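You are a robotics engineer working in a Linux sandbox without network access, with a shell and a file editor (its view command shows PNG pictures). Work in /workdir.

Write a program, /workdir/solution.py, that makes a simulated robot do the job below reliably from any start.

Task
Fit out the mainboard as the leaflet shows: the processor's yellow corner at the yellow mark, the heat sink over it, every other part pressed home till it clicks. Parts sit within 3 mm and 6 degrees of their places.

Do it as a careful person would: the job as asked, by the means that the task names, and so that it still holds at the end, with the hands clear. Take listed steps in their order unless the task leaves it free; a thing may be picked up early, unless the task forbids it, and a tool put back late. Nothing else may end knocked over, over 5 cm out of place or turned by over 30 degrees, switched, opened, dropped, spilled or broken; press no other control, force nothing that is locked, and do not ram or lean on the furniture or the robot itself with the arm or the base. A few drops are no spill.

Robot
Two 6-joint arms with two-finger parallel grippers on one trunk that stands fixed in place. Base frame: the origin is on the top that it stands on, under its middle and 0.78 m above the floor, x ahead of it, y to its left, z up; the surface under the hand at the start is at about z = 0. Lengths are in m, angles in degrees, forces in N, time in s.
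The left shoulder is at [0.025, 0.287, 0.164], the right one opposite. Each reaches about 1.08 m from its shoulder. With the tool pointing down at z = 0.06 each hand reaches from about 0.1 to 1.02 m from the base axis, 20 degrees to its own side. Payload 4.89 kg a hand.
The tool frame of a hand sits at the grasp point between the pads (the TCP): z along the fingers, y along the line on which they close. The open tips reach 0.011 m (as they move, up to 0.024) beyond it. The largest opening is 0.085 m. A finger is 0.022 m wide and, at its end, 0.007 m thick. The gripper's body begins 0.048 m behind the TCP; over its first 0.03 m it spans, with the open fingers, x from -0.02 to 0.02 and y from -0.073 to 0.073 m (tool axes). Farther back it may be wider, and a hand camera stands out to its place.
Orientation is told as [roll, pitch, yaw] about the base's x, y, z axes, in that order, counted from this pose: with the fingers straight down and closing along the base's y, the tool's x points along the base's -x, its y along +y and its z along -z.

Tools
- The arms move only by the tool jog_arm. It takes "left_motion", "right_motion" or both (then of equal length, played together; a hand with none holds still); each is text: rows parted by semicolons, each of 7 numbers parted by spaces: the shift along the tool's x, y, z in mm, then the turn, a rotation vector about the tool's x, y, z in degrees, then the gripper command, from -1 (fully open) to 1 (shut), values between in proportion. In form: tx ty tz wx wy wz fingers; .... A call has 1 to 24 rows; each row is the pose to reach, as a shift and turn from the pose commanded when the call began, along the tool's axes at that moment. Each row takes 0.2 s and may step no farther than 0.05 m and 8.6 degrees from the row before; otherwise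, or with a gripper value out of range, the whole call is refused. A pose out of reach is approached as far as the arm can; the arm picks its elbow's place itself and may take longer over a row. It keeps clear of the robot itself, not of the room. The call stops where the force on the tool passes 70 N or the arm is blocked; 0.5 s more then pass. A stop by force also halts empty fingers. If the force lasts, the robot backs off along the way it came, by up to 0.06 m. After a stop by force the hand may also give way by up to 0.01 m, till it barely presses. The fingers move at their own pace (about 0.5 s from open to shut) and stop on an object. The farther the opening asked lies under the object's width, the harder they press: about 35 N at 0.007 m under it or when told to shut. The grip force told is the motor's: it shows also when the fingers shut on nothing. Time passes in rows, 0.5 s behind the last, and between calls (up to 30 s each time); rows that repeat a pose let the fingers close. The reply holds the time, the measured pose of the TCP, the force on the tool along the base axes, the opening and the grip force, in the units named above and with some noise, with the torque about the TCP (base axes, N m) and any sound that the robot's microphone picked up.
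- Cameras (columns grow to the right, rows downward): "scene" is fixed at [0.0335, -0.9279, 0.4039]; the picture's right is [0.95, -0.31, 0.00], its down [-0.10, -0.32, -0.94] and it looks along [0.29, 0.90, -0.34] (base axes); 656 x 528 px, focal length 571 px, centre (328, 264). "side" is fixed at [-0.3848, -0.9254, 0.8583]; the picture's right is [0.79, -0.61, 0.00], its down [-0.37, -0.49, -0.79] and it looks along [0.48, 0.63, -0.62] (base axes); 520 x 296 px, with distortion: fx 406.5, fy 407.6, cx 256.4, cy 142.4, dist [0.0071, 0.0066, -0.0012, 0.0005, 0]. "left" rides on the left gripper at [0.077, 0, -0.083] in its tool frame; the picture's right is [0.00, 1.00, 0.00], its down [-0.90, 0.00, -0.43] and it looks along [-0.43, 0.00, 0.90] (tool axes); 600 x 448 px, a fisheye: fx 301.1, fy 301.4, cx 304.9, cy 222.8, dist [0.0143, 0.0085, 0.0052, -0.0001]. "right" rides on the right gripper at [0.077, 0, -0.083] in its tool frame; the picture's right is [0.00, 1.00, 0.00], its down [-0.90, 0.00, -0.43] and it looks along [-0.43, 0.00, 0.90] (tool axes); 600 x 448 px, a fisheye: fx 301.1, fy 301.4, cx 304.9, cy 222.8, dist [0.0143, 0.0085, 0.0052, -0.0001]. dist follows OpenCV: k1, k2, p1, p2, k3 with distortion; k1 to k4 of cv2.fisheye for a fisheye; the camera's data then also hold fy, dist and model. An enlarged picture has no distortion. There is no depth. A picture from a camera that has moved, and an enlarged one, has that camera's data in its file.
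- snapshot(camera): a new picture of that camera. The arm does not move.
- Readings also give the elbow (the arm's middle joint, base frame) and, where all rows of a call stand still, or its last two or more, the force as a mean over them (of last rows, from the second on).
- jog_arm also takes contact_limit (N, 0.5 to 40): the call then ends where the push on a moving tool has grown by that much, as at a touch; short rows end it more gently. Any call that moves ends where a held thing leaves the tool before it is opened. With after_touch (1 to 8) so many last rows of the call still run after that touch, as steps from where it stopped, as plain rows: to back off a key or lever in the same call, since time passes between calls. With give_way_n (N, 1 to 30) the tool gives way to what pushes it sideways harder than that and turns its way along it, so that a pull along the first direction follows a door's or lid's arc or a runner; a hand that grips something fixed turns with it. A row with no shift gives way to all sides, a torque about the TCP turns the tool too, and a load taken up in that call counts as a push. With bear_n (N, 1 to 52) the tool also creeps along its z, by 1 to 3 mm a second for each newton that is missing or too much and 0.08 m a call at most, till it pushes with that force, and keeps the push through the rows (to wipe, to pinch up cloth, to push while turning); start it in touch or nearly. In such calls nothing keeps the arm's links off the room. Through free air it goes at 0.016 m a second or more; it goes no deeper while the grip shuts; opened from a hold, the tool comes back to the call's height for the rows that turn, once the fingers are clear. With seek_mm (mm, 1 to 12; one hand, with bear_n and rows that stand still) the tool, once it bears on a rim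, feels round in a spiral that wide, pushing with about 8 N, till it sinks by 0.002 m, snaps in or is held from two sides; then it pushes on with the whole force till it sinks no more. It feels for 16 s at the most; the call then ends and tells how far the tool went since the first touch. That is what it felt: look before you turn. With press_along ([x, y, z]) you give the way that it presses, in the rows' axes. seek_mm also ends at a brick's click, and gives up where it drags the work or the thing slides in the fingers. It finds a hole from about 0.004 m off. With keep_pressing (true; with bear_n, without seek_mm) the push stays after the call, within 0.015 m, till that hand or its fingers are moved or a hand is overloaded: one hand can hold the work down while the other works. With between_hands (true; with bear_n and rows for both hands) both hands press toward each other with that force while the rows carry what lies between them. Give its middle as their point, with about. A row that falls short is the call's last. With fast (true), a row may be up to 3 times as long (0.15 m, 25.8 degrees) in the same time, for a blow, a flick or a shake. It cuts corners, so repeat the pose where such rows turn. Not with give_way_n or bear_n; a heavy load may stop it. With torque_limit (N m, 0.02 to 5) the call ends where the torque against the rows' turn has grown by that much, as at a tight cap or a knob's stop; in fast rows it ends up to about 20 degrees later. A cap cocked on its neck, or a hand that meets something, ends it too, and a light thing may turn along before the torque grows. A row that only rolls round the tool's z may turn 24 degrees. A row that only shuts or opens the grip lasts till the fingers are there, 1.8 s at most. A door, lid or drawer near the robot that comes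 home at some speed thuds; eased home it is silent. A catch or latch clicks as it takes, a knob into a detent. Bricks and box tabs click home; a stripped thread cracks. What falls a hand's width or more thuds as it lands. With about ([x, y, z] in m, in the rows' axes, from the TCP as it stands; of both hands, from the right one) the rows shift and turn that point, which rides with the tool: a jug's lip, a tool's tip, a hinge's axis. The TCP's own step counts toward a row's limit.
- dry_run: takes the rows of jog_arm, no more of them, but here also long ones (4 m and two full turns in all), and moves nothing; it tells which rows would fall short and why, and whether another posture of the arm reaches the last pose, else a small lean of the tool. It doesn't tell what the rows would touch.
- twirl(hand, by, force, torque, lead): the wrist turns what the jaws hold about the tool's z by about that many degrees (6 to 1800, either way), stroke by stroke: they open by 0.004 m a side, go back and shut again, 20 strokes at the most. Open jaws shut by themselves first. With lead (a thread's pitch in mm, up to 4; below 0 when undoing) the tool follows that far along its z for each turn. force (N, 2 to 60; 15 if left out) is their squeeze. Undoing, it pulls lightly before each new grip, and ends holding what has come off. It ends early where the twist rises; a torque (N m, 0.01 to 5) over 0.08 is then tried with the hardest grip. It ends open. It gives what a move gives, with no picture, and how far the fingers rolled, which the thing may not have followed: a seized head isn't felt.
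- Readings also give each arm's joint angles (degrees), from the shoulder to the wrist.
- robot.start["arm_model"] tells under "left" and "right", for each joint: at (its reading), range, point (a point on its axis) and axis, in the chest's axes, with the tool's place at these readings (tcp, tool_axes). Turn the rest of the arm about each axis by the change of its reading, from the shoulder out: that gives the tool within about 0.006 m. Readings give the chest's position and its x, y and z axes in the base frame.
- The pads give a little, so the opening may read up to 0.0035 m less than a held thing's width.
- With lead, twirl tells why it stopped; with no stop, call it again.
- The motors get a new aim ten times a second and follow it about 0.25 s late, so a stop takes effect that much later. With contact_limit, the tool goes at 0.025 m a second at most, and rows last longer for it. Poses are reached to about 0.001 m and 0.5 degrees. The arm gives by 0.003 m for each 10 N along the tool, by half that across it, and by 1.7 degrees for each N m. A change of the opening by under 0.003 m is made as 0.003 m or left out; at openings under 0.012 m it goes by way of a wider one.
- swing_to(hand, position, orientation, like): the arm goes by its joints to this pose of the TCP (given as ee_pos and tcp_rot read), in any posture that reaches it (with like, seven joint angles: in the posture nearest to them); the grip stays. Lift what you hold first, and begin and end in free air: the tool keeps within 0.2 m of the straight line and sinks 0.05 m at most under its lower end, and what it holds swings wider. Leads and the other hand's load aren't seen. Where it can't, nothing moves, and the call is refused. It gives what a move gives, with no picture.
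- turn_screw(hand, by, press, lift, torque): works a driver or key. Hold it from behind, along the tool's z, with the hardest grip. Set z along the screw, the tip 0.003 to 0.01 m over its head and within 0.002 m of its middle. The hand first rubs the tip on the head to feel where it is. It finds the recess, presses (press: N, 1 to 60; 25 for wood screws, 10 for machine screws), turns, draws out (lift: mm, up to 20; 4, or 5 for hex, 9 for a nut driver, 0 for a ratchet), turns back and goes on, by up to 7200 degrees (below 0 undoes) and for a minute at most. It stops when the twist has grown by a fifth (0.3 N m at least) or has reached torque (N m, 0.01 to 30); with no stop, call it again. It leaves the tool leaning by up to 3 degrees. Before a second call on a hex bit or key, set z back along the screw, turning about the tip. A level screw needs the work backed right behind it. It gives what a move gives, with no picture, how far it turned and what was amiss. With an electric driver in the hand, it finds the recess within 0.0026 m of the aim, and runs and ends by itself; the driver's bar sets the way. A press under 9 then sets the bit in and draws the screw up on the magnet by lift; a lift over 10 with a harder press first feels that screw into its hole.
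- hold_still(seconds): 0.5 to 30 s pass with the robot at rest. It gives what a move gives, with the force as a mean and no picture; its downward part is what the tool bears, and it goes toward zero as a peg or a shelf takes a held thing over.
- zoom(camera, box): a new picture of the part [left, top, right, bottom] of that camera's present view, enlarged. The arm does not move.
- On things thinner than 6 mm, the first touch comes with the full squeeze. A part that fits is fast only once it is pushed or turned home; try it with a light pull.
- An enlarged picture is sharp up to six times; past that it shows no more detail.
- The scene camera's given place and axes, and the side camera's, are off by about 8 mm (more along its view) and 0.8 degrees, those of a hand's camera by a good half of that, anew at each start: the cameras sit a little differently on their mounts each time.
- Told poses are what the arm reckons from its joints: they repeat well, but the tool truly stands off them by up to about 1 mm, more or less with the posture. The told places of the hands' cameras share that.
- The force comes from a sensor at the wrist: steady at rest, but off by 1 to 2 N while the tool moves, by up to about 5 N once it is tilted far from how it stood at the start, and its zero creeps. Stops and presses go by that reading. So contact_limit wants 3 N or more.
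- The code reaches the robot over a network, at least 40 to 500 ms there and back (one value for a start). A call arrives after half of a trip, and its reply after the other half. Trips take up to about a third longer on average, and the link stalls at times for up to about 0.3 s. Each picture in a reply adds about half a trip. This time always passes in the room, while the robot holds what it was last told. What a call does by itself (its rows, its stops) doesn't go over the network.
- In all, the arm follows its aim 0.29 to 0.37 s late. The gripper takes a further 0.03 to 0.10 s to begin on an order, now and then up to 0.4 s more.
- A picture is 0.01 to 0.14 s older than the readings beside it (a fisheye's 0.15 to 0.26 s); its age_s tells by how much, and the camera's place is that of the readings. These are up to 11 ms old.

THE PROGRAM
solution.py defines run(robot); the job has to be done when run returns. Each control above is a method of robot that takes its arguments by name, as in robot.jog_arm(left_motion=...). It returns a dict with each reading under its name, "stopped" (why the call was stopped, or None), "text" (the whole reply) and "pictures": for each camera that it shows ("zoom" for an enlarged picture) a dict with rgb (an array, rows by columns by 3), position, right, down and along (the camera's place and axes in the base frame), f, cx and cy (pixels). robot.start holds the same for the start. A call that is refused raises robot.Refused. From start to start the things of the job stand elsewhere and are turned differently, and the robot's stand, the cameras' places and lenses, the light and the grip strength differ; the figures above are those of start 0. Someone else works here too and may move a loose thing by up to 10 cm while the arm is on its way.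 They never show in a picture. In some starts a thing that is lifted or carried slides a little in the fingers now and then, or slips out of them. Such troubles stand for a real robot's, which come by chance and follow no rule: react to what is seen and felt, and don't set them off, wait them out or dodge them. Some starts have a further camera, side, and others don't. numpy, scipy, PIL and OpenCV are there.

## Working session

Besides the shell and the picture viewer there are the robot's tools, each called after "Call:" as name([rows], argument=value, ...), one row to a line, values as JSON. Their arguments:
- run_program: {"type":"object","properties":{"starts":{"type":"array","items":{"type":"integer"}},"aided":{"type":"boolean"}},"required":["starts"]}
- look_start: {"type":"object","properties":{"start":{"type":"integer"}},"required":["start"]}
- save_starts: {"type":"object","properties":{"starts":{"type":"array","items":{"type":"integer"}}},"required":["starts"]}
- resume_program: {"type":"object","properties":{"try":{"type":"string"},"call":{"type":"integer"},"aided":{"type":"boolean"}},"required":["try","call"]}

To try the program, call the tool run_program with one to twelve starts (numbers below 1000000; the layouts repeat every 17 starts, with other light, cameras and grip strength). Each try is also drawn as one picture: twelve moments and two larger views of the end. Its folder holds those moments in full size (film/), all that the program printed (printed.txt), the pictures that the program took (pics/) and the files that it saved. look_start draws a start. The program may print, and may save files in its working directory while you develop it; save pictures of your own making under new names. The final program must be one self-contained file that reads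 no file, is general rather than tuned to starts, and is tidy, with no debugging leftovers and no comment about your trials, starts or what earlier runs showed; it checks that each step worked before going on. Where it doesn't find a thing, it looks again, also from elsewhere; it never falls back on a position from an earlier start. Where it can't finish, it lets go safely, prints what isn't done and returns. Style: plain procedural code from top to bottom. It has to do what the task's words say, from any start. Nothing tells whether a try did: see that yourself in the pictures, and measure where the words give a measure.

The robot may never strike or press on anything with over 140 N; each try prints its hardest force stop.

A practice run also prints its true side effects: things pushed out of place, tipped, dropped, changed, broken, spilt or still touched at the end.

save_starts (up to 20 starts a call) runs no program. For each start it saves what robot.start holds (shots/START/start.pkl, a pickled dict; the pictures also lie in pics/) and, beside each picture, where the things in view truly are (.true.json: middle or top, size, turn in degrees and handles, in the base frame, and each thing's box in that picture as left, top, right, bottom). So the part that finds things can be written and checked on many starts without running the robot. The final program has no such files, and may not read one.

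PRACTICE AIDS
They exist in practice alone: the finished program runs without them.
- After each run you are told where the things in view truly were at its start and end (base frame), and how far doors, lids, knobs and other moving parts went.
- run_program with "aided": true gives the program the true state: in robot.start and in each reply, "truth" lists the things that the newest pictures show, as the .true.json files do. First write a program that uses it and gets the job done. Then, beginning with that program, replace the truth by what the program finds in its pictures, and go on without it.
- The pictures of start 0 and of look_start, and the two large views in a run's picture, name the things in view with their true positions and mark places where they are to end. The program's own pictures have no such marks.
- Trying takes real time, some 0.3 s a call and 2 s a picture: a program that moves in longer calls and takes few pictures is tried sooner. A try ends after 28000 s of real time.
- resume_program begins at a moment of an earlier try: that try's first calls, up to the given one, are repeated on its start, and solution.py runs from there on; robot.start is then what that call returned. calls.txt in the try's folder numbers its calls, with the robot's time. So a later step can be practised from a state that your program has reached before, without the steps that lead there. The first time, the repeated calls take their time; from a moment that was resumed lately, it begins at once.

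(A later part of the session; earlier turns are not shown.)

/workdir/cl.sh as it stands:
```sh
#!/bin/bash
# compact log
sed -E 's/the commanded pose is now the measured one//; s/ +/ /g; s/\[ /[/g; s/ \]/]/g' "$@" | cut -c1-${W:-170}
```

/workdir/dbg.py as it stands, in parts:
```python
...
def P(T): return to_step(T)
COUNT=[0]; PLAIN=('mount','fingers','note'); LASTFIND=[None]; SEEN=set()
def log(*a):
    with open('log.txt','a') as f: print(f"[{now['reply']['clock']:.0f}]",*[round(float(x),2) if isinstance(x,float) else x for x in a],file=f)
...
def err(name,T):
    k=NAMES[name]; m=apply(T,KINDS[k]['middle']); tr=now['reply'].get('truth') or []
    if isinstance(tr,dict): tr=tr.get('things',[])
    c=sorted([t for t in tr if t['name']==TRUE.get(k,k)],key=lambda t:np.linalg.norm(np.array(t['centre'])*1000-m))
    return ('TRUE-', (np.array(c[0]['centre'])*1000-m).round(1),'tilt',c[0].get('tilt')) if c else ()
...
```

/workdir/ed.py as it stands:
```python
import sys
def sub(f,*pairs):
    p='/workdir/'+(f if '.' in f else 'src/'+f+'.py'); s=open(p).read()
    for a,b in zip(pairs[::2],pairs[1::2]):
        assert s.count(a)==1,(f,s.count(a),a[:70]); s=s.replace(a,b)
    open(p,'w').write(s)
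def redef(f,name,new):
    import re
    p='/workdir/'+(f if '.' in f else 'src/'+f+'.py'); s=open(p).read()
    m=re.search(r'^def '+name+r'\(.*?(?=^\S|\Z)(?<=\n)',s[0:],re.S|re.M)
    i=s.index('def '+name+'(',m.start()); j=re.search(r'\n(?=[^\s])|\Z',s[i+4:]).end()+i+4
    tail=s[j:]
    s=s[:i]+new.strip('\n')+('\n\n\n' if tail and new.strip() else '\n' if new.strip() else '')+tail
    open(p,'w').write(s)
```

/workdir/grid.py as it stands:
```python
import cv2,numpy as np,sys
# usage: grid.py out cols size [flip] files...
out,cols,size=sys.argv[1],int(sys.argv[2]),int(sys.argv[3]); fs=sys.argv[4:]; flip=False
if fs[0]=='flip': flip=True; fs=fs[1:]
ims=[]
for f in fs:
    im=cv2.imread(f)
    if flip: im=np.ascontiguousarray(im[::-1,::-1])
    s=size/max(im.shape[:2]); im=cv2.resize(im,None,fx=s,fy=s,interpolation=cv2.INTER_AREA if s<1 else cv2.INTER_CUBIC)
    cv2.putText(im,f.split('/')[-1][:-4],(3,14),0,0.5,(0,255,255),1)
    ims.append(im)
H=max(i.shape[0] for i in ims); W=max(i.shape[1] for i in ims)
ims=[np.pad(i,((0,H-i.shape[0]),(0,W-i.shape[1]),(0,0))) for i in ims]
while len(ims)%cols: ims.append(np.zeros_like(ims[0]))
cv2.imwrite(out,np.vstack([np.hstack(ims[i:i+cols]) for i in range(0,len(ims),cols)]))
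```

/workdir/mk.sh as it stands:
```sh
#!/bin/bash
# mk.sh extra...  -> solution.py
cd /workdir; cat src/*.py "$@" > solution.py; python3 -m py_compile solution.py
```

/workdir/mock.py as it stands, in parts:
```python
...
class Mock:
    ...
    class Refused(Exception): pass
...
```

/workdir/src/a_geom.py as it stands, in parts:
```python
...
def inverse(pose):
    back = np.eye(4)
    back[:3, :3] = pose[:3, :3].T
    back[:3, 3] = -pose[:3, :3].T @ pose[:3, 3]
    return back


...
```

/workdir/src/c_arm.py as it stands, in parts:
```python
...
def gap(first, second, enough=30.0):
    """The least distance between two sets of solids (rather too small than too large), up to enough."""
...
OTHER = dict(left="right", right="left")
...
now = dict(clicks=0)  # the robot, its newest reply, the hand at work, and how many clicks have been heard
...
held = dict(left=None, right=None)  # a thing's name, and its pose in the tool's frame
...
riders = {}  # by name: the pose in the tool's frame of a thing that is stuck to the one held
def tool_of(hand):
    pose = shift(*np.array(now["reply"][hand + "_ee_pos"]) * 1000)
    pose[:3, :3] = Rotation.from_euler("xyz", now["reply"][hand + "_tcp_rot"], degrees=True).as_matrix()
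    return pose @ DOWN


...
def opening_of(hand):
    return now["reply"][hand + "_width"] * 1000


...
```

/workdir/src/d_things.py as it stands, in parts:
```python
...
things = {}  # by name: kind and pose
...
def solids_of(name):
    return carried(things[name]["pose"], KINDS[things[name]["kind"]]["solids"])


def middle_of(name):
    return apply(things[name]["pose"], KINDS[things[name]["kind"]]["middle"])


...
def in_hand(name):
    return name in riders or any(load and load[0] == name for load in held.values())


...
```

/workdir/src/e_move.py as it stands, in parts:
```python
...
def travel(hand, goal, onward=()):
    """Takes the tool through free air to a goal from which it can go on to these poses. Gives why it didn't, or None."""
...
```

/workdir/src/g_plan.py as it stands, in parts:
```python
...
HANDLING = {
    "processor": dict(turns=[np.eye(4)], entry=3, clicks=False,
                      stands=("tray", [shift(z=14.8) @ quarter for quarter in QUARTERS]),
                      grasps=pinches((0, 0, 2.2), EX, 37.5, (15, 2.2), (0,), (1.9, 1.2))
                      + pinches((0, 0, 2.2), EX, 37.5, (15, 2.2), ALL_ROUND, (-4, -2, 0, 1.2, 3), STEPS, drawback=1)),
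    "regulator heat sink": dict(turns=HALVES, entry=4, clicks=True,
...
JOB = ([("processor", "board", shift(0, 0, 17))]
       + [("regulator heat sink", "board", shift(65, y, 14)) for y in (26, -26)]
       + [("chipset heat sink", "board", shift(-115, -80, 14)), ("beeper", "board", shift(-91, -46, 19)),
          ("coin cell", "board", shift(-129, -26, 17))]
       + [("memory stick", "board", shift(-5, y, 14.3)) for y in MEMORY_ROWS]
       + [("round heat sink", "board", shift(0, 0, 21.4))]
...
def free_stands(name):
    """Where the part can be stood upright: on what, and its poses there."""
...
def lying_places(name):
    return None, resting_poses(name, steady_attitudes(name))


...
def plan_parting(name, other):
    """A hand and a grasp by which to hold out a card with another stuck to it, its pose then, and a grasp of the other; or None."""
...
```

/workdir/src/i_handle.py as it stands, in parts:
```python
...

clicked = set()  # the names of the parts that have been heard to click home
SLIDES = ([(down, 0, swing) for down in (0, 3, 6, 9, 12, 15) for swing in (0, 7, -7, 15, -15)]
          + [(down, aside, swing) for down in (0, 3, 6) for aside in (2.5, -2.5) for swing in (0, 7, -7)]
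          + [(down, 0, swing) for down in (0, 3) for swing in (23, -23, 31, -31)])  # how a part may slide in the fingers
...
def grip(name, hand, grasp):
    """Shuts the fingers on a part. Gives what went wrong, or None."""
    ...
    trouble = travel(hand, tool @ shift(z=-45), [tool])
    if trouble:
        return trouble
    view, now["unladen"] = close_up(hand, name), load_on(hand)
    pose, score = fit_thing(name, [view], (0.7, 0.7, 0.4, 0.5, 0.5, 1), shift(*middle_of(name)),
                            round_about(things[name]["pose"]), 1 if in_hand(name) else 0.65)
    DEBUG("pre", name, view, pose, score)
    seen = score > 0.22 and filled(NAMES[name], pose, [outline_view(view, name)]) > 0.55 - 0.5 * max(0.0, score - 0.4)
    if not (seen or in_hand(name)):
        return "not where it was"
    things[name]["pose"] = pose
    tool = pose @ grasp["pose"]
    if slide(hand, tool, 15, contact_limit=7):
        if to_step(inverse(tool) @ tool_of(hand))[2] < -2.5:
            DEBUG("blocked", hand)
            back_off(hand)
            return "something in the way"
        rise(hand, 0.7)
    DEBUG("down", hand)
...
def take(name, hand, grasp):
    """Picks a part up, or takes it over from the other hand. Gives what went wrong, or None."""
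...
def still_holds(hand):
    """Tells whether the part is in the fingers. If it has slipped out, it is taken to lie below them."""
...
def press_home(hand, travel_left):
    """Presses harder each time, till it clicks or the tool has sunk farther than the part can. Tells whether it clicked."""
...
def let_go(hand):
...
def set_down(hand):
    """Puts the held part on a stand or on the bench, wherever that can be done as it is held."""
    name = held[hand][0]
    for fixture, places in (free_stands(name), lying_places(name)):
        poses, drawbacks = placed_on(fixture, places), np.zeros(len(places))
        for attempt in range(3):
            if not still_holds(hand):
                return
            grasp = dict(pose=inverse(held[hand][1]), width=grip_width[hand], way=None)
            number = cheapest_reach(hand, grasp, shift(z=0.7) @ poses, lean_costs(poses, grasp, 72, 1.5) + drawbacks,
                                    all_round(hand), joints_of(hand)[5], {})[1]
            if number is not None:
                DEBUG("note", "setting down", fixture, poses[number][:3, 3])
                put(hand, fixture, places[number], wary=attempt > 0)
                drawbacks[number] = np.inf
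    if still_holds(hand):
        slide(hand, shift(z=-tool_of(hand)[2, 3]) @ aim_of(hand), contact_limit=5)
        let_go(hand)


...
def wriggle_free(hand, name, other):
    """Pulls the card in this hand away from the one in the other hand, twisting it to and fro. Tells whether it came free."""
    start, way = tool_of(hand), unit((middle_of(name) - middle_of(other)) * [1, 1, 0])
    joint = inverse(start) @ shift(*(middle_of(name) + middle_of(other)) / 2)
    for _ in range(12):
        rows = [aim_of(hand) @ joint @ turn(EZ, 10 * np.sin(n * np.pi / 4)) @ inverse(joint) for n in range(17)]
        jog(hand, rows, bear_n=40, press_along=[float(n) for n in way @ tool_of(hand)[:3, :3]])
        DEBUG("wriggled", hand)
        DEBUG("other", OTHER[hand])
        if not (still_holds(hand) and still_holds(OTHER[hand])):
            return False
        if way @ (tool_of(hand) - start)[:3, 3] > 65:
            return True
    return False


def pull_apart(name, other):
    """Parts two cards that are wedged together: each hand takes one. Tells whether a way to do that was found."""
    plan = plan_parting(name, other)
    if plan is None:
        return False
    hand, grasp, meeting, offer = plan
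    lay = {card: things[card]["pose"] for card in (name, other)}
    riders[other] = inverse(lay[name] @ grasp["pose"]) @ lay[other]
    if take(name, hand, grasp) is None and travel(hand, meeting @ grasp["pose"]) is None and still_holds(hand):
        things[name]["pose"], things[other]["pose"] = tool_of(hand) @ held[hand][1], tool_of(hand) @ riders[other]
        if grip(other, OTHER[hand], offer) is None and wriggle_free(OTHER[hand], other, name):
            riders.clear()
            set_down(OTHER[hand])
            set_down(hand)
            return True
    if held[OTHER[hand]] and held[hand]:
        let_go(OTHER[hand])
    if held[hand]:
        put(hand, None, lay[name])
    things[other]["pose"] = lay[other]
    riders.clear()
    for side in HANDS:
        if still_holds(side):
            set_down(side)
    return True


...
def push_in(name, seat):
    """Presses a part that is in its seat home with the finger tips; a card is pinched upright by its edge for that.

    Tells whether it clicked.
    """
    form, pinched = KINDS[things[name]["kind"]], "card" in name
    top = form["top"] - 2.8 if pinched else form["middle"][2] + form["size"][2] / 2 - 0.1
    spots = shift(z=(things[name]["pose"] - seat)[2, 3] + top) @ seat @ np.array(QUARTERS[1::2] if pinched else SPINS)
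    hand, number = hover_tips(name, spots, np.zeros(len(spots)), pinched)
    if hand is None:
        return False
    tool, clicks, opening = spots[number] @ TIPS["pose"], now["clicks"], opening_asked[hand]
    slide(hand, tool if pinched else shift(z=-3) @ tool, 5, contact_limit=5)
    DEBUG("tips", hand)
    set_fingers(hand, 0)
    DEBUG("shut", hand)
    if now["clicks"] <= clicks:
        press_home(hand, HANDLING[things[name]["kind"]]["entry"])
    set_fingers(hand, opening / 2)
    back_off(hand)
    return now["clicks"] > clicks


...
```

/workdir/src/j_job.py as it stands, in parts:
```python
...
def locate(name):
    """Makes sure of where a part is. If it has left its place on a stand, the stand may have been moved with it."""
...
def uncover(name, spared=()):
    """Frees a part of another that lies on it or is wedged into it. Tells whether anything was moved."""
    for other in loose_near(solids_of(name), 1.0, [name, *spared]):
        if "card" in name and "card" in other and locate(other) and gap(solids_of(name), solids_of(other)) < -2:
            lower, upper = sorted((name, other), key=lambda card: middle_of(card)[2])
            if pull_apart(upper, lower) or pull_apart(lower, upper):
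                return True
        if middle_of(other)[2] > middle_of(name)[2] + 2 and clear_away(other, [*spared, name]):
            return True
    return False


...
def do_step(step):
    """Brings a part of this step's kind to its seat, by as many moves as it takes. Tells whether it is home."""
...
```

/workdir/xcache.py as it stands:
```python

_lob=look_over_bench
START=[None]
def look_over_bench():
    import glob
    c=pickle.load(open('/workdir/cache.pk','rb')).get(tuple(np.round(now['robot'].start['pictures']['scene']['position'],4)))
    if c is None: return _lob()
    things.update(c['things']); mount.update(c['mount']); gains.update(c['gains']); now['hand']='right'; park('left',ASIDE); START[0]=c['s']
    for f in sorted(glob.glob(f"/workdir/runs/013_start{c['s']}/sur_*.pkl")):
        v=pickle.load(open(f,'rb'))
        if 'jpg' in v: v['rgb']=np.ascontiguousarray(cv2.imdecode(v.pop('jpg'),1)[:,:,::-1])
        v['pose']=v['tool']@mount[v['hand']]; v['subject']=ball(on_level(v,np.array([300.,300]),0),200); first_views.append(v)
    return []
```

```bash
cd /workdir; W=200 ./cl.sh runs/028_start9/log.txt | head -150
```

```text
[15] 001_close_yellowcard 2 [1.07, 1.07, 1.07] at [308.4 383.4 9.8] up [0.12 -0.99 0.] x [-0.03 0. 1.]
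[22] 002_close_bluecard 2 [0.95, 0.95, 0.95] at [382.6 398.9 12.6] up [-0.26 0.96 0.] x [0. -0. 1.]
[28] 003_close_bluecard 2 [0.9, 0.9, 0.83] at [382.8 398.8 12.6] up [-0.26 0.96 -0.] x [0. 0. 1.]
[28] == PLAN blue card left (1, 90, 0) cost 4.45 to None [554. 310. 12. -68. -71. -71.] cpu 7
[32] 004_pre_bluecard moved [-0. 0.1 0.1 0. 0.2 -0.1] score 0.63
[36] down [444. 452.1 29.1] F [0.1 0.1 0.4] w 16.3 
[38] shut [444. 452.1 29.1] F [-0.3 0.3 0.3] w 2.0 
[40] lifted [443.9 452.1 53.7] F [0. 0.3 -1.7] w 2.0 
[40] note load 2.7
[40] 006_seat_holder moved [0.3 0.1 -0.1 -0. 0. 0.] score 0.28
[44] note slid [-2.3 -0.1 2.8 -0.1 0.2 0.6] 0.39 110
[44] 007_hand_bluecard moved [-0.5 -1.3 -2.4 0.2 0.2 -0.7] score 0.42
[48] touch [632.9 382.5 24.8] F [2.5 0.7 2.5] w 3.2 touch [-0.9 -0.2 -0.1 -0. -0.3 1.4]
[50] open [632.8 382.5 24.4] F [-0.2 0.1 0.3] w 12.8 
[56] 008_close_bluecard 2 [0.87, 0.87, 0.87] at [559.6 346.6 13.5] up [-0.01 1. 0.02] x [0.05 -0.02 1.]
[64] find yellow card [0.0, 0.0, 0.0]
[64] 009_close_yellowcard 2 [0.0, 0.0, 0.0] at [308.4 383.4 9.8] up [0.12 -0.99 0.] x [-0.03 0. 1.]
[64] note searching yellow card 0
[82] 014_close_yellowcard 4 [0.9, 0.9, 0.71] at [484.5 349.9 13.9] up [-0.13 -0.99 0.02] x [0.04 0.02 1.]
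[90] 015_close_yellowcard 2 [1.01, 0.92, 0.54] at [484.4 350.3 14.6] up [-0.13 -0.99 0.02] x [0.04 0.01 1.]
[97] 016_close_bluecard 2 [0.81, 0.81, 0.81] at [560. 346.1 13.3] up [-0.01 1. -0.03] x [0.05 0.03 1.]
[104] 017_pre_yellowcard moved [-0.1 -0.1 -0. 0. -0. 0.3] score 0.55
[111] 018_close_yellowcard 2 [0.97, 0.97, 0.97] at [484.5 349.9 15.5] up [-0.13 -0.99 0.03] x [0.04 0.03 1.]
[118] 019_close_bluecard 2 [0.86, 0.86, 0.85] at [559.7 346.4 12.5] up [-0.01 1. -0.] x [0.05 0. 1.]
[126] 020_pre_yellowcard moved [-0.3 -0.2 -0. 0.1 -0. 0.3] score 0.51
[135] 021_close_yellowcard 2 [0.94, 0.94, 0.81] at [484.4 350.1 14.6] up [-0.13 -0.99 0.01] x [0.04 0. 1.]
[142] 022_close_bluecard 2 [0.83, 0.83, 0.81] at [559.6 346.2 13.1] up [-0.01 1. -0.01] x [0.04 0.01 1.]
[142] == PLAN yellow card left (1, 100, 0) cost 5.10 to None [670. 503. 12. 71. -67. 67.] cpu 28
[147] 023_pre_yellowcard moved [-0.4 0.1 0. -0. -0.1 0.5] score 0.77
[151] down [437.2 325.6 41.6] F [0. 0.5 0.4] w 7.1 
[153] shut [437.3 325.6 41.2] F [-0.7 0.3 0.7] w 2.0 
[155] lifted [437.6 325.2 66.4] F [-1. 0.3 -2.2] w 2.4 
[155] note load 1.9
[155] 025_seat_holder moved [0.1 0. -0. 0. -0. -0.] score 0.48
[159] note slid [-0.2 0.1 0.2 -0.3 7.6 -0.2] 0.9 17
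[159] 026_hand_yellowcard moved [-0.4 -1.4 -4.8 -7.7 0.3 0.5] score 0.18
[165] touch [617.4 437.2 32.9] F [-0.4 0.5 0.7] w 2.4 touch [-0.7 -0.4 0.1 -0. -0.1 0.2]
[166] open [617.4 437.2 32.8] F [0. 0.5 0.4] w 12.1 
[172] 027_close_yellowcard 2 [0.72, 0.29, 0.25] at [660.8 471.8 8.9] up [-0. -1. 0.] x [-0.01 0. 1.]
[172] == PLAN yellow card left (1, 70, 0) cost 4.87 to board [-135. 72. 14. 0. 0. 0.] cpu 30
[178] 028_pre_yellowcard moved [-0.3 -0.4 -0.2 0. 0. 0.3] score 0.50
[178] note TROUBLE yellow card not where it was
[185] 029_close_yellowcard 2 [0.78, 0.72, 0.71] at [661. 471.8 8.6] up [-0. -1. 0.] x [0. 0. 1.]
[185] == PLAN yellow card left (1, 60, 0) cost 4.90 to board [-135. 72. 14. 0. 0. 0.] cpu 32
[190] 030_pre_yellowcard moved [-0.4 -0.2 -0.2 -0. -0. 0.4] score 0.52
[190] note TROUBLE yellow card not where it was
[197] 031_close_yellowcard 2 [0.67, 0.66, 0.47] at [661.2 471.8 9.1] up [-0. -1. 0.01] x [0. 0.01 1.]
[197] == PLAN yellow card left (1, 70, 0) cost 4.76 to board [-135. 72. 14. 0. 0. 0.] cpu 35
[203] 032_pre_yellowcard moved [-0.6 -0.5 -0.2 0.1 -0.1 0.4] score 0.51
[203] note TROUBLE yellow card not where it was
[210] 033_close_yellowcard 2 [0.78, 0.78, 0.72] at [660.7 471.7 8.6] up [-0. -1. 0.] x [0. 0. 1.]
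[210] == PLAN yellow card left (1, 60, 0) cost 4.90 to board [-135. 72. 14. 0. 0. 0.] cpu 37
[215] 034_pre_yellowcard moved [-0.1 -0. -0.1 -0. 0. 0.4] score 0.53
[215] note TROUBLE yellow card not where it was
[222] 035_close_yellowcard 2 [0.69, 0.68, 0.42] at [660.8 472.1 8.] up [-0. -1. 0.] x [0. 0. 1.]
[222] == PLAN yellow card left (1, 90, 0) cost 4.59 to None [595. 503. 12. 71. -67. 67.] cpu 41
[229] 036_pre_yellowcard moved [-0.3 -0.2 -0. 0. -0. 0.3] score 0.51
[229] note TROUBLE yellow card not where it was
[236] 037_close_yellowcard 2 [0.75, 0.74, 0.22] at [660.9 472. 8.5] up [-0. -1. 0.] x [-0.01 0. 1.]
[236] == PLAN yellow card left (1, 90, 1) cost 4.59 to None [595. 503. 12. 71. -67. 67.] cpu 43
[242] 038_pre_yellowcard moved [0. -0.2 -0.1 0.1 -0.1 0.1] score 0.59
[242] note TROUBLE yellow card not where it was
[250] 039_close_yellowcard 2 [0.84, 0.76, 0.76] at [660.7 472. 8.6] up [-0. -1. -0.] x [0. -0. 1.]
[250] == PLAN yellow card left (1, 80, 1) cost 4.75 to None [595. 503. 12. 71. -67. 67.] cpu 45
[256] 040_pre_yellowcard moved [0.1 -0.2 -0.1 0. -0.1 -0.] score 0.55
[260] down [616.1 435.3 29.1] F [0.7 -0.2 0.1] w 16.3 
[261] shut [616.1 435.4 29.] F [1.1 -0.1 0.1] w 2.0 
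[263] lifted [616.4 435.1 53.8] F [0.9 -0.2 -2.4] w 2.0 
[265] note slid [0.1 0. 0.5 0.3 -1.1 -0.] 0.67 666
[265] 042_hand_yellowcard moved [-0.2 0.2 -1.9 -1.6 0.3 0.2] score 0.52
[269] touch [542. 432.6 29.1] F [0. 0. 0.6] w 2.4 touch [-0.1 -0.4 0.2 -0. 0.1 0.8]
[270] open [542.2 432.6 29.1] F [0.6 -0.2 0.1] w 12.1 
[278] 043_close_yellowcard 2 [0.76, 0.67, 0.37] at [585.4 469.9 8.2] up [0. -1. -0.01] x [0. -0.01 1.]
[278] == PLAN yellow card left (1, 70, 0) cost 4.87 to board [-135. 72. 14. 0. 0. 0.] cpu 48
[283] 044_pre_yellowcard moved [-0.3 0.1 -0. -0.1 -0. 0.2] score 0.52
[283] note TROUBLE yellow card not where it was
[290] 045_close_yellowcard 2 [0.8, 0.73, 0.73] at [585.6 469.9 8.6] up [0. -1. 0.] x [0. 0. 1.]
[290] == PLAN yellow card left (1, 60, 0) cost 4.90 to board [-135. 72. 14. 0. 0. 0.] cpu 50
[295] 046_pre_yellowcard moved [-0.4 0.1 -0. 0. -0. 0.5] score 0.53
[295] note TROUBLE yellow card not where it was
[303] 047_close_yellowcard 2 [0.76, 0.7, 0.69] at [585.6 470.1 8.6] up [0. -1. 0.] x [0. 0. 1.]
[303] == PLAN yellow card left (1, 70, 0) cost 4.87 to board [-135. 72. 14. 0. 0. 0.] cpu 52
[307] 048_pre_yellowcard moved [-0.4 -0.2 -0.1 -0. 0. 0.4] score 0.52
[307] note TROUBLE yellow card not where it was
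[315] 049_close_yellowcard 2 [0.79, 0.79, 0.74] at [585.5 469.8 8.6] up [0. -1. 0.] x [0. 0. 1.]
[315] == PLAN yellow card right (1, 70, 0) cost 4.87 to board [-135. 72. 14. 0. 0. 0.] cpu 55
[332] 050_pre_yellowcard moved [-0.6 0.2 0.1 0. -0. -0.2] score 0.50
[332] note TROUBLE yellow card not where it was
[353] 051_close_yellowcard 2 [0.75, 0.75, 0.7] at [585.7 470. 8.6] up [-0. -1. -0.] x [0. -0. 1.]
[353] == PLAN yellow card right (1, 60, 0) cost 4.90 to board [-135. 72. 14. 0. 0. 0.] cpu 57
[371] 052_pre_yellowcard moved [-0.8 0.1 0.1 0. -0.1 0.1] score 0.48
[371] note TROUBLE yellow card not where it was
[391] 053_close_yellowcard 2 [0.76, 0.76, 0.69] at [585.8 469.8 8.6] up [-0. -1. -0.] x [0. -0. 1.]
[391] == PLAN yellow card left (1, 60, 0) cost 4.90 to board [-135. 72. 14. 0. 0. 0.] cpu 60
[402] 054_pre_yellowcard moved [-0.5 -0.2 -0.2 -0. -0.1 0.6] score 0.52
[402] note TROUBLE yellow card not where it was
[410] 055_close_yellowcard 2 [0.69, 0.67, 0.45] at [585.5 469.9 8.4] up [0. -1. 0.] x [0. 0. 1.]
[410] == PLAN yellow card right (1, 70, 0) cost 4.87 to board [-135. 72. 14. 0. 0. 0.] cpu 63
[429] 056_pre_yellowcard moved [-0.4 0.4 0.2 -0.1 0.1 -0.6] score 0.30
[429] note TROUBLE yellow card not where it was
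[451] 057_close_yellowcard 2 [0.72, 0.72, 0.25] at [585.5 469.8 8.3] up [0. -1. -0.01] x [0.01 -0.01 1.]
[451] == PLAN yellow card left (1, 90, 1) cost 4.59 to None [670. 503. 12. 71. -67. 67.] cpu 66
[455] 058_pre_yellowcard moved [-0.1 -0.1 -0. -0. -0.1 -0.] score 0.56
[455] note TROUBLE yellow card not where it was
[462] 059_close_yellowcard 2 [0.85, 0.79, 0.78] at [585.5 469.8 8.6] up [0. -1. -0.] x [0. -0. 1.]
[462] == PLAN yellow card right (1, 60, 0) cost 4.90 to board [-135. 72. 14. 0. 0. 0.] cpu 68
[478] 060_pre_yellowcard moved [-0.8 0.4 0.3 0. 0.1 -0.1] score 0.50
[478] note TROUBLE yellow card not where it was
[500] 061_close_yellowcard 2 [0.7, 0.7, 0.67] at [585.7 469.9 8.6] up [-0. -1. -0.] x [0. -0. 1.]
[500] == PLAN yellow card right (1, 60, 1) cost 4.90 to board [-135. 72. 14. 0. 0. 0.] cpu 70
[519] 062_pre_yellowcard moved [0.4 0.8 0.1 0. -0.1 0.2] score 0.51
[524] down [541.4 427.6 26.2] F [-0.7 -1. 1.3] w 16.3 
[525] shut [541.3 427.8 26.3] F [0. -0.3 1.] w 2.0 
[527] lifted [540.4 427.6 51.4] F [-0.2 0. -1.3] w 2.0 
[537] 064_seat_board moved [-0.4 0.1 0.1 -0. -0. 0.] score 0.62
[557] note slid [0.4 -0.1 -0.4 0.4 -1. -0.9] 0.42 594
[557] 065_hand_yellowcard moved [-0.4 0.8 -1.1 1.2 2. 0.1] score 0.47
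[564] touch [268.6 126.3 94.3] F [-2.7 -0.7 -0.1] w 2.4 touch [-1.6 -0.9 3.9 -0.9 0.3 -0.3]
[566] open [269.6 126.3 94.9] F [-2.5 0.1 -0.8] w 12.1 
[574] 066_seated_yellowcard moved [1. -0.1 -0.9 -0.5 -0.9 -0.9] score 0.45
[574] note offset [-0.18 -1.48 3.2 -1.41 -0.58 -1.3]
[577] tips [259.9 72.2 92.6] F [0.2 0. 1.] w 25.2 
[583] shut [258.3 72.3 92.8] F [-4.1 1. 1.9] w 13.9 
[585] press [258.4 75.1 90.4] F [-7.9 9.6 28.7] w 14.8 
[588] press [257.9 72.9 83.9] F [-8.4 17.2 32.5] w 14.8 
[590] press [257.5 67.3 69.3] F [-13.4 9.8 35.5] w 14.8 
[594] note mending right [4.61 -1.45 14.94 0.5 1.5 0.]
[601] 067_seated_yellowcard moved [0.3 0.8 -0.3 0.7 1. 1.5] score 0.29
[601] note offset [-0.16 -0.11 2.71 -0.7 0.39 0.21]
[606] find yellow card [0.45, 0.36, 0.1]
[606] 068_close_yellowcard 2 [0.45, 0.36, 0.1] at [254.8 84.9 53.8] up [0.03 0.02 1.] x [1. 0.02 -0.03]
[613] 069_close_yellowcard 2 [0.59, 0.48, 0.11] at [254.1 91. 54.1] up [0.06 0.01 1.] x [1. 0.02 -0.06]
[613] == PLAN yellow card right (0, 0, 1) cost 2.31 to board [-135. 72. 14. 0. 0. 0.] cpu 82
[619] 070_pre_yellowcard moved [0. 0.1 0. 0. -0. -0.2] score 0.44
[623] down [263.1 82.2 96.6] F [-0.3 -0.8 2.2] w 16.8 
[629] shut [263.4 82.4 97.6] F [-0.2 -0.7 6.] w 5.3 
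[632] note TROUBLE yellow card missed
[637] 071_close_yellowcard 2 [0.72, 0.6, 0.13] at [254.8 90.4 54.1] up [0.01 0.04 1.] x [1. 0.03 -0.01]
[637] == PLAN yellow card right (0, 0, 0) cost 2.31 to board [-135. 72. 14. 0. 0. 0.] cpu 84
[648] 072_pre_yellowcard moved [-0.2 -0.1 0. -0. -0.1 0.1] score 0.63
[653] down [260.6 82.8 96.5] F [-0.4 0.3 1.9] w 16.8 
[659] shut [261.7 82.3 97.7] F [-0.4 1.7 3.3] w 5.3 
[661] note TROUBLE yellow card missed
[666] 073_close_yellowcard 2 [0.63, 0.55, 0.2] at [255.1 89.1 54.4] up [0.01 0.05 1.] x [1. 0.04 -0.01]
[666] == PLAN yellow card left (0, 0, 1) cost 2.31 to board [-135. 72. 14. 0. 0. 0.] cpu 89
[680] 074_pre_yellowcard moved [0.1 -0.2 -0.1 0. 0. 0.3] score 0.53
[684] down [261.1 81.6 97.5] F [-0.2 0.2 0.7] w 17.2 
[690] shut [261.2 81.6 97.6] F [-0.3 0.4 0.6] w 5.3 
[692] note TROUBLE yellow card missed
[699] find blue card [0.0, 0.0, 0.0]
```

```bash
cd /workdir && d=runs/028_start9; W=200 ./cl.sh $d/log.txt | tail -n +151 | head -60;  python3 grid.py g.png 4 380 $d/003_close_bluecarda.jpg $d/015_close_yellowcarda.jpg $d/017_pre_yellowcarda.jpg $d/027_close_yellowcarda.jpg $d/028_pre_yellowcarda.jpg $d/043_close_yellowcardb.jpg $d/065_hand_yellowcardb.jpg $d/066_seated_yellowcarda.jpg $d/067_seated_yellowcardb.jpg $d/069_close_yellowcarda.jpg  $d/070_pre_yellowcarda.jpg $d/073_close_yellowcardb.jpg
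```

```text
[699] 075_close_bluecard 2 [0.0, 0.0, 0.0] at [559.6 346.2 13.1] up [-0.01 1. -0.01] x [0.04 0.01 1.]
[699] note searching blue card 0
[715] find blue card [0.0, 0.0, 0.0]
[715] note searching blue card 1
[726] find blue card [0.0, 0.0, 0.0]
[726] note searching blue card 2
[795] find blue card [0.0, 0.0, 0.0]
[795] note searching blue card 3
[859] find blue card [0.37, 0.3, 0.3]
[859] 100_close_bluecard 22 [0.37, 0.3, 0.3] at [384.3 69.7 30.6] up [0. -0.76 0.65] x [0.01 0.65 0.76]
[879] find blue card [0.32, 0.32, 0.31]
[879] 101_close_bluecard 2 [0.32, 0.32, 0.31] at [384.3 69.7 30.6] up [0. -0.76 0.65] x [0.01 0.65 0.76]
[879] find blue card [0.3, 0.28, 0.28]
[879] result False False
```

View /workdir/g.png

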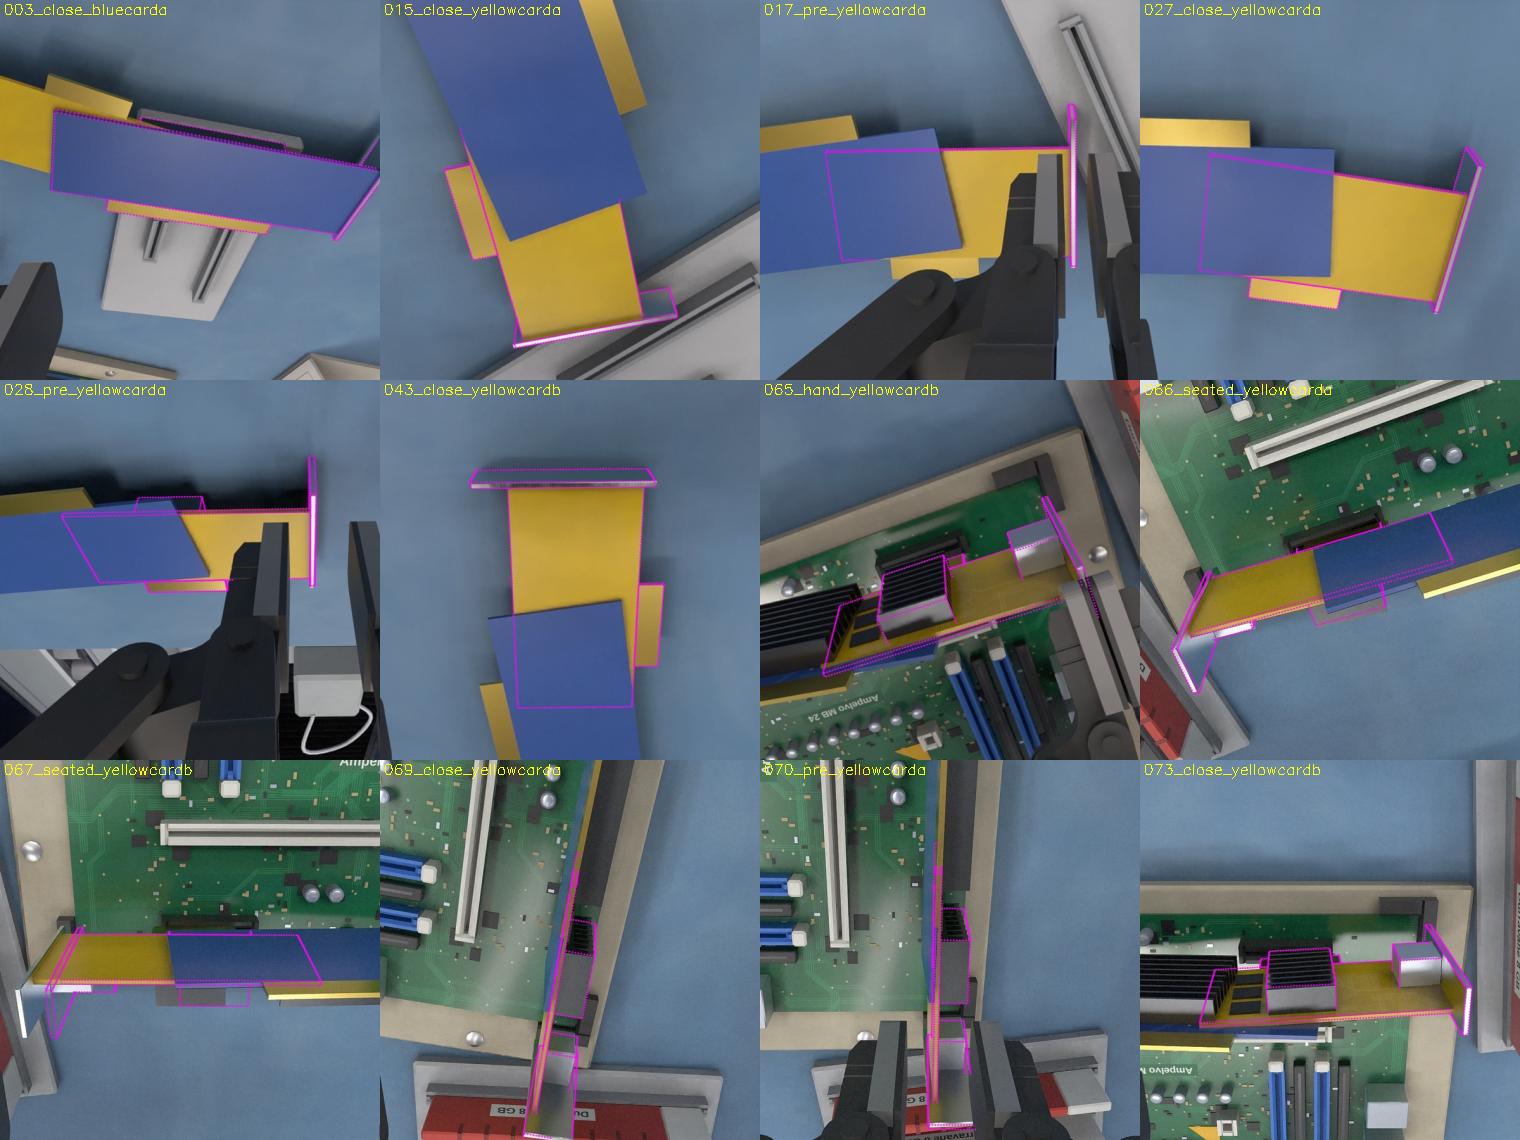

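```bash
cd /workdir && cat > e1.py <<'EOF'
from ed import *
redef('i_handle','pull_apart','''
def pull_apart(name, other):
    """Parts two cards that touch: one hand holds out the first; if the other comes along, the other hand pulls it off.

    Tells whether a way to do that was found.
    """
    plan = plan_parting(name, other)
    if plan is None:
        return False
    hand, grasp, meeting, offer = plan
    lay, trouble = things[other]["pose"], take(name, hand, grasp)
    riders[other] = inverse(things[name]["pose"] @ grasp["pose"]) @ lay
    if not trouble and travel(hand, meeting @ grasp["pose"]) is None and still_holds(hand):
        things[name]["pose"], things[other]["pose"] = tool_of(hand) @ held[hand][1], tool_of(hand) @ riders[other]
        if grip(other, OTHER[hand], offer) is None and wriggle_free(OTHER[hand], other, name):
            riders.clear()
        elif held[hand] and held[OTHER[hand]]:
            let_go(OTHER[hand])
    for side in (OTHER[hand], hand):
        if still_holds(side):
            set_down(side)
    if riders.pop(other, None) is not None:
        things[other]["pose"] = lay
    return True
''')
sub('i_handle',
'''    for fixture, places in (free_stands(name), lying_places(name)):
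''','''    for fixture, places in [free_stands(name)] * (not riders) + [lying_places(name)]:
''',
'''clicked = set()  # the names of the parts that have been heard to click home
''','''clicked = set()  # the names of the parts that have been heard to click home
overlooked = {}  # by name: where a part wasn't made out when it was to be gripped; if it is found there again, it is there
''',
'''    if not (seen or in_hand(name)):
        return "not where it was"
''','''    if not (seen or in_hand(name) or np.linalg.norm(overlooked.get(name, np.inf) - middle_of(name)) < 3):
        overlooked[name] = middle_of(name)
        return "not where it was"
''',
'''    if now["clicks"] <= clicks:
        press_home(hand, HANDLING''','''    if now["clicks"] <= clicks and opening_of(hand) < 4.5:
        press_home(hand, HANDLING''')
sub('j_job','''        if "card" in name and "card" in other and locate(other) and gap(solids_of(name), solids_of(other)) < -2:
''','''        if "card" in name and "card" in other and locate(other) and gap(solids_of(name), solids_of(other)) < 1:
''')
sub('dbg.py','''    r=now['reply']
    if tag=='save':''','''    r=now['reply']
    if r['clock']>LIMIT[0]: LIMIT[0]=1e9; log('TIME LIMIT'); raise now['robot'].Refused('time')
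    if tag=='save':''','COUNT=[0];','LIMIT=[2600]; COUNT=[0];')
EOF
python3 e1.py && cat > x3.py <<'EOF'

def run(robot):
    now.update(robot=robot, reply=robot.start, hand=None); LIMIT[0]=330
    look_over_bench()
    log('result',do_step(JOB[-2]),do_step(JOB[-1]))
EOF
./mk.sh dbg.py xcache.py x3.py
```

```text
(no output)
```

Call:
run_program(starts=[9], aided=true)

```text
start 9: the program crashed; ended at 332 s after 192 calls; force stops 0; side effects: mb video is still touched; picture: runs/029_start9/film.png
truly, at the start (base frame, m): processor middle [0.28, -0.243, 0.017], turned -87.0 degrees; round heat sink middle [0.485, -0.233, 0.018], turned -1.0 degrees; chipset heat sink middle [0.297, -0.359, 0.017], turned 173.0 degrees; regulator heat sink middle [0.376, -0.148, 0.013], turned 177.0 degrees; regulator heat sink middle [0.38, -0.255, 0.02], turned 0.0 degrees; coin cell middle [0.284, -0.301, 0.017], turned -87.0 degrees; beeper middle [0.471, -0.347, 0.007], turned 146.0 degrees; red memory stick middle [0.231, 0.252, 0.026], turned -83.0 degrees; red memory stick middle [0.234, 0.226, 0.026], turned -83.0 degrees; red memory stick middle [0.237, 0.199, 0.026], turned -83.0 degrees; red memory stick middle [0.241, 0.172, 0.026], turned -83.0 degrees; push pin middle [0.577, -0.406, 0.007], turned 132.0 degrees; push pin middle [0.189, -0.116, 0.007], turned -61.0 degrees; push pin middle [0.254, -0.203, 0.01], turned 94.0 degrees; push pin middle [0.123, -0.259, 0.007], turned 146.0 degrees; processor fan middle [0.699, -0.243, 0.008], turned 107.0 degrees
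truly, at the end (base frame, m): processor middle [0.28, -0.243, 0.017], turned -87.0 degrees; round heat sink middle [0.485, -0.233, 0.018], turned -1.0 degrees; chipset heat sink middle [0.297, -0.359, 0.017], turned 173.0 degrees; regulator heat sink middle [0.376, -0.148, 0.013], turned 177.0 degrees; regulator heat sink middle [0.38, -0.255, 0.02], turned 0.0 degrees; coin cell middle [0.284, -0.301, 0.017], turned -87.0 degrees; beeper middle [0.471, -0.347, 0.007], turned 146.0 degrees; red memory stick middle [0.231, 0.252, 0.026], turned -83.0 degrees; red memory stick middle [0.234, 0.226, 0.026], turned -83.0 degrees; red memory stick middle [0.237, 0.199, 0.026], turned -83.0 degrees; red memory stick middle [0.241, 0.172, 0.026], turned -83.0 degrees; push pin middle [0.577, -0.406, 0.007], turned 132.0 degrees; push pin middle [0.189, -0.116, 0.007], turned -61.0 degrees; push pin middle [0.254, -0.203, 0.01], turned 94.0 degrees; push pin middle [0.123, -0.259, 0.007], turned 146.0 degrees; processor fan middle [0.699, -0.243, 0.008], turned 107.0 degrees
Traceback (most recent call last):
  File "solution.py", line 2453, in run
    log('result',do_step(JOB[-2]),do_step(JOB[-1]))
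                                  ~~~~~~~^^^^^^^^^
  File "solution.py", line 2319, in do_step
    trouble = carry(name, *move, home=move[1] == fixture and HANDLING[kind_name]["clicks"])
  File "solution.py", line 1905, in carry
    trouble = put(hand, fixture, places[number], home, wary)
  File "solution.py", line 1859, in put
    DEBUG("touch", hand, seat)
    ~~~~~^^^^^^^^^^^^^^^^^^^^^
  File "solution.py", line 2394, in DEBUG
    if r['clock']>LIMIT[0]: LIMIT[0]=1e9; log('TIME LIMIT'); raise now['robot'].Refused('time')
                                                             ^^^^^^^^^^^^^^^^^^^^^^^^^^^^^^^^^^
Refused: time
```

```bash
cd /workdir; W=170 ./cl.sh runs/029_start9/log.txt | head -100
```

```text
[15] 001_close_yellowcard 2 [1.03, 1.03, 1.03] at [308.9 383.5 9.9] up [0.12 -0.99 0.] x [-0.03 -0. 1.]
[22] 002_close_bluecard 2 [0.93, 0.93, 0.93] at [382.8 398.8 12.6] up [-0.26 0.96 0.] x [-0. -0. 1.]
[32] 003_pre_bluecard moved [-0.1 -0. 0. -0.1 0.2 -0.] score 0.65
[36] down [443.6 452. 29.2] F [0.1 0.1 0.5] w 16.3 
[37] shut [443.6 452. 29.2] F [-0.1 0.2 0.5] w 2.0 
[39] lifted [443.6 452.1 54.4] F [-0.2 0.4 -2.1] w 2.0 
[39] note load 2.3
[39] 005_seat_holder moved [0.3 0.3 -0.1 0. 0. 0.] score 0.28
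[54] 006_pre_yellowcard moved [-0.4 -2.3 -0. -0. -0. -0.2] score 0.52
[59] down [351.2 -93.3 155.5] F [-0.8 0.2 -0.1] w 16.0 
[60] shut [351.1 -92.4 155.8] F [-1. 3.3 1.2] w 2.0 
[64] wriggled [348.6 -104.2 157.3] F [-7.2 35.3 1.8] w 2.0 
[64] other [297.3 98. 163.1] F [6.5 -35.5 -3.3] w 2.4 
[68] wriggled [349.7 -105.7 157.1] F [-7.9 37. 2.1] w 2.0 
[68] other [297.4 97.6 163.2] F [6.2 -36.8 -3.3] w 2.4 
[73] wriggled [350.2 -107.4 157.] F [-7. 38. 2.3] w 2.0 
[73] other [297.4 97.5 163.3] F [6.7 -37.5 -3.6] w 2.4 
[77] wriggled [350.9 -108.3 157.1] F [-7.6 37.4 2.5] w 2.0 
[77] other [297.4 97.5 163.2] F [6.8 -37.1 -3.6] w 2.4 
[81] wriggled [351.3 -109.8 157.] F [-7.2 36.5 1.9] w 2.0 
[81] other [297.6 97.7 163.5] F [6.9 -36.1 -3.6] w 2.4 
[86] wriggled [351.7 -111.6 157.] F [-8.1 38.4 2.3] w 2.0 
[86] other [297.5 97.5 163.9] F [7.2 -38. -3.6] w 2.4 
[90] wriggled [354.9 -124.4 155.5] F [0. -0.3 0.3] w 2.0 
[90] other [295.2 107.1 162.] F [0.3 0.9 -0.3] w 2.0 
[94] wriggled [351.5 -204. 155.6] F [-0.2 0.2 -0.5] w 2.0 
[94] other [295.2 107. 161.8] F [0.3 0. -1.3] w 2.0 
[94] note setting down None [468.71 -424.62 11.72]
[98] note slid [0.1 0. 0.1 0. -0.2 0.1] 0.31 1230
[98] 008_hand_yellowcard moved [0.3 -0.1 -0.5 -0.4 -0.4 -0.2] score 0.56
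[102] touch [478.2 -508.5 27.5] F [0.1 0.1 1.8] w 2.0 touch [2.4 -0.7 0. -0.1 -0.1 0.2]
[104] open [478.2 -508.5 27.4] F [-0.2 0.1 0.3] w 12.1 
[105] note setting down None [664.15 390.35 12.2]
[116] note slid [0.2 -0. 0.4 0.4 -1.1 -0.2] 0.61 224
[116] 009_hand_bluecard moved [0. 0.3 -1.8 -0.7 1.2 0.1] score 0.66
[120] touch [558. 396.2 25.9] F [0.3 0.1 -0.6] w 2.0 touch [-0.8 0.5 -0.1 0.1 0.1 -0.2]
[121] open [558. 396.2 26.] F [0.2 0. 0.2] w 12.1 
[133] 010_close_yellowcard 2 [0.94, 0.94, 0.94] at [484.7 -453.4 6.9] up [0.7 -0.71 -0.02] x [0.06 0.03 1.]
[133] == PLAN yellow card right (1, 90, 1) cost 4.54 to None [230. 354. 12. -101. -45. -103.] cpu 13
[138] 011_pre_yellowcard moved [0.2 -0.6 -0.1 0.1 0.1 -0.1] score 0.69
[142] blocked [478.4 -506.6 40.2] F [-0.7 -0.4 0.1] w 16.0 touch 
[144] note TROUBLE yellow card something in the way
[149] 012_close_yellowcard 2 [1.02, 1.02, 1.02] at [484.9 -453.7 6.4] up [0.7 -0.71 -0.01] x [0.05 0.04 1.]
[149] == PLAN yellow card right (1, 100, 1) cost 4.80 to None [230. 354. 12. -101. -45. -103.] cpu 16
[155] 013_pre_yellowcard moved [-0. -0.3 -0.1 -0. 0.1 0.] score 0.74
[159] down [476.5 -506.5 29.8] F [0.1 0.5 0.5] w 16.0 
[161] shut [476.5 -506.5 29.8] F [0.1 0.5 0.5] w 2.0 
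[163] lifted [476.6 -506.6 54.6] F [0. 0.4 -0.9] w 2.0 
[176] note slid [0. -0. 0.2 0. -0. -0.] 0.52 1040
[176] 015_hand_yellowcard moved [0.2 0.3 -0.8 0.3 -0.4 -0.2] score 0.64
[181] touch [312.9 361.3 30.] F [-0.4 -0.2 1.2] w 2.0 touch [-0.5 0.3 0.2 -0.1 0.2 -0.1]
[183] open [312.9 361.3 29.9] F [0. -0.2 0.4] w 12.1 
[202] 016_close_yellowcard 2 [0.98, 0.97, 0.97] at [260.9 368.9 6.] up [0.71 0.71 0.] x [-0.05 0.05 1.]
[202] == PLAN yellow card left (1, 70, 0) cost 4.87 to board [-135. 72. 14. 0. 0. 0.] cpu 21
[213] 017_pre_yellowcard moved [0.2 0. -0.2 -0. 0. 0.3] score 0.79
[217] down [320.2 366.8 29.6] F [-1.3 -0.2 0.5] w 16.0 
[218] shut [320.2 366.8 29.6] F [-0.9 0.5 0.7] w 2.0 
[220] lifted [320. 366.7 54.2] F [-0.8 0.5 -0.2] w 2.0 
[228] 019_seat_board moved [-0.1 0.2 -0. 0. 0. 0.] score 0.47
[243] note slid [-0.4 -0. 0.1 -0.3 0. 0.3] 0.67 251
[243] 020_hand_yellowcard moved [-0.3 -0.2 -0.3 -0.3 0. -0.4] score 0.67
[250] touch [273.8 126.2 88.1] F [0.9 -1.3 1.8] w 2.0 touch [-0.3 -0.4 0.5 -0.3 -0. -0.2]
[252] open [273.8 126.1 88.2] F [0.7 -1.6 0.5] w 12.1 
[260] 021_seated_yellowcard moved [0.7 -0.1 -0.4 0.2 0.2 0.9] score 0.76
[260] note offset [0.41 -0.37 0.07 -0.16 0.16 0.67]
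[265] tips [259.5 72.2 89.7] F [0.1 0. 0.3] w 24.5 
[266] shut [259.5 72.2 89.6] F [0.1 -0.1 0.2] w 2.7 
[268] press [259.6 72.2 88.] F [-3.6 -0.3 31.9] w 2.7 heard: snap 
[272] note mending left [-1.68 1.09 11.99 0. -0.5 0.]
[278] 022_seated_yellowcard moved [-0.2 0.1 -0.7 0.1 -0.2 -0.8] score 0.71
[278] note offset [0.19 -0.27 -0.67 -0.08 -0.09 -0.11]
[285] 023_close_bluecard 2 [0.98, 0.98, 0.98] at [635.6 369.5 6.3] up [-0.71 -0.71 -0.01] x [0.03 -0.04 1.]
[285] == PLAN blue card left (1, 70, 0) cost 4.87 to board [-95. 47. 14. 0. 0. 0.] cpu 29
[291] 024_pre_bluecard moved [-0.3 0. -0.2 -0.1 -0.1 0.9] score 0.65
[295] down [554.3 390. 29.5] F [0.3 -0.1 -0.4] w 16.3 
[297] shut [554.2 390. 29.5] F [0.3 -0.2 -0.2] w 2.0 
[299] lifted [554.1 390.3 53.6] F [1.1 0. -1.8] w 2.0 
[306] 026_seat_board moved [0.2 0.3 -0.1 0. -0. 0.1] score 0.50
[323] note slid [0.3 0. 0.8 -0.1 -1.6 -0.1] 0.35 151
[323] 027_hand_bluecard moved [0.1 0.1 -0.4 0.1 -1.8 -0.] score 0.35
[332] TIME LIMIT
```

```bash
cd /workdir && cat > e1.py <<'EOF'
from ed import *
sub('i_handle','''    for _ in range(12):
        rows = [aim_of''','''    for _ in range(20):
        rows = [aim_of''','bear_n=40','bear_n=44')
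EOF
python3 e1.py && ./mk.sh dbg.py
```

```text
(no output)
```

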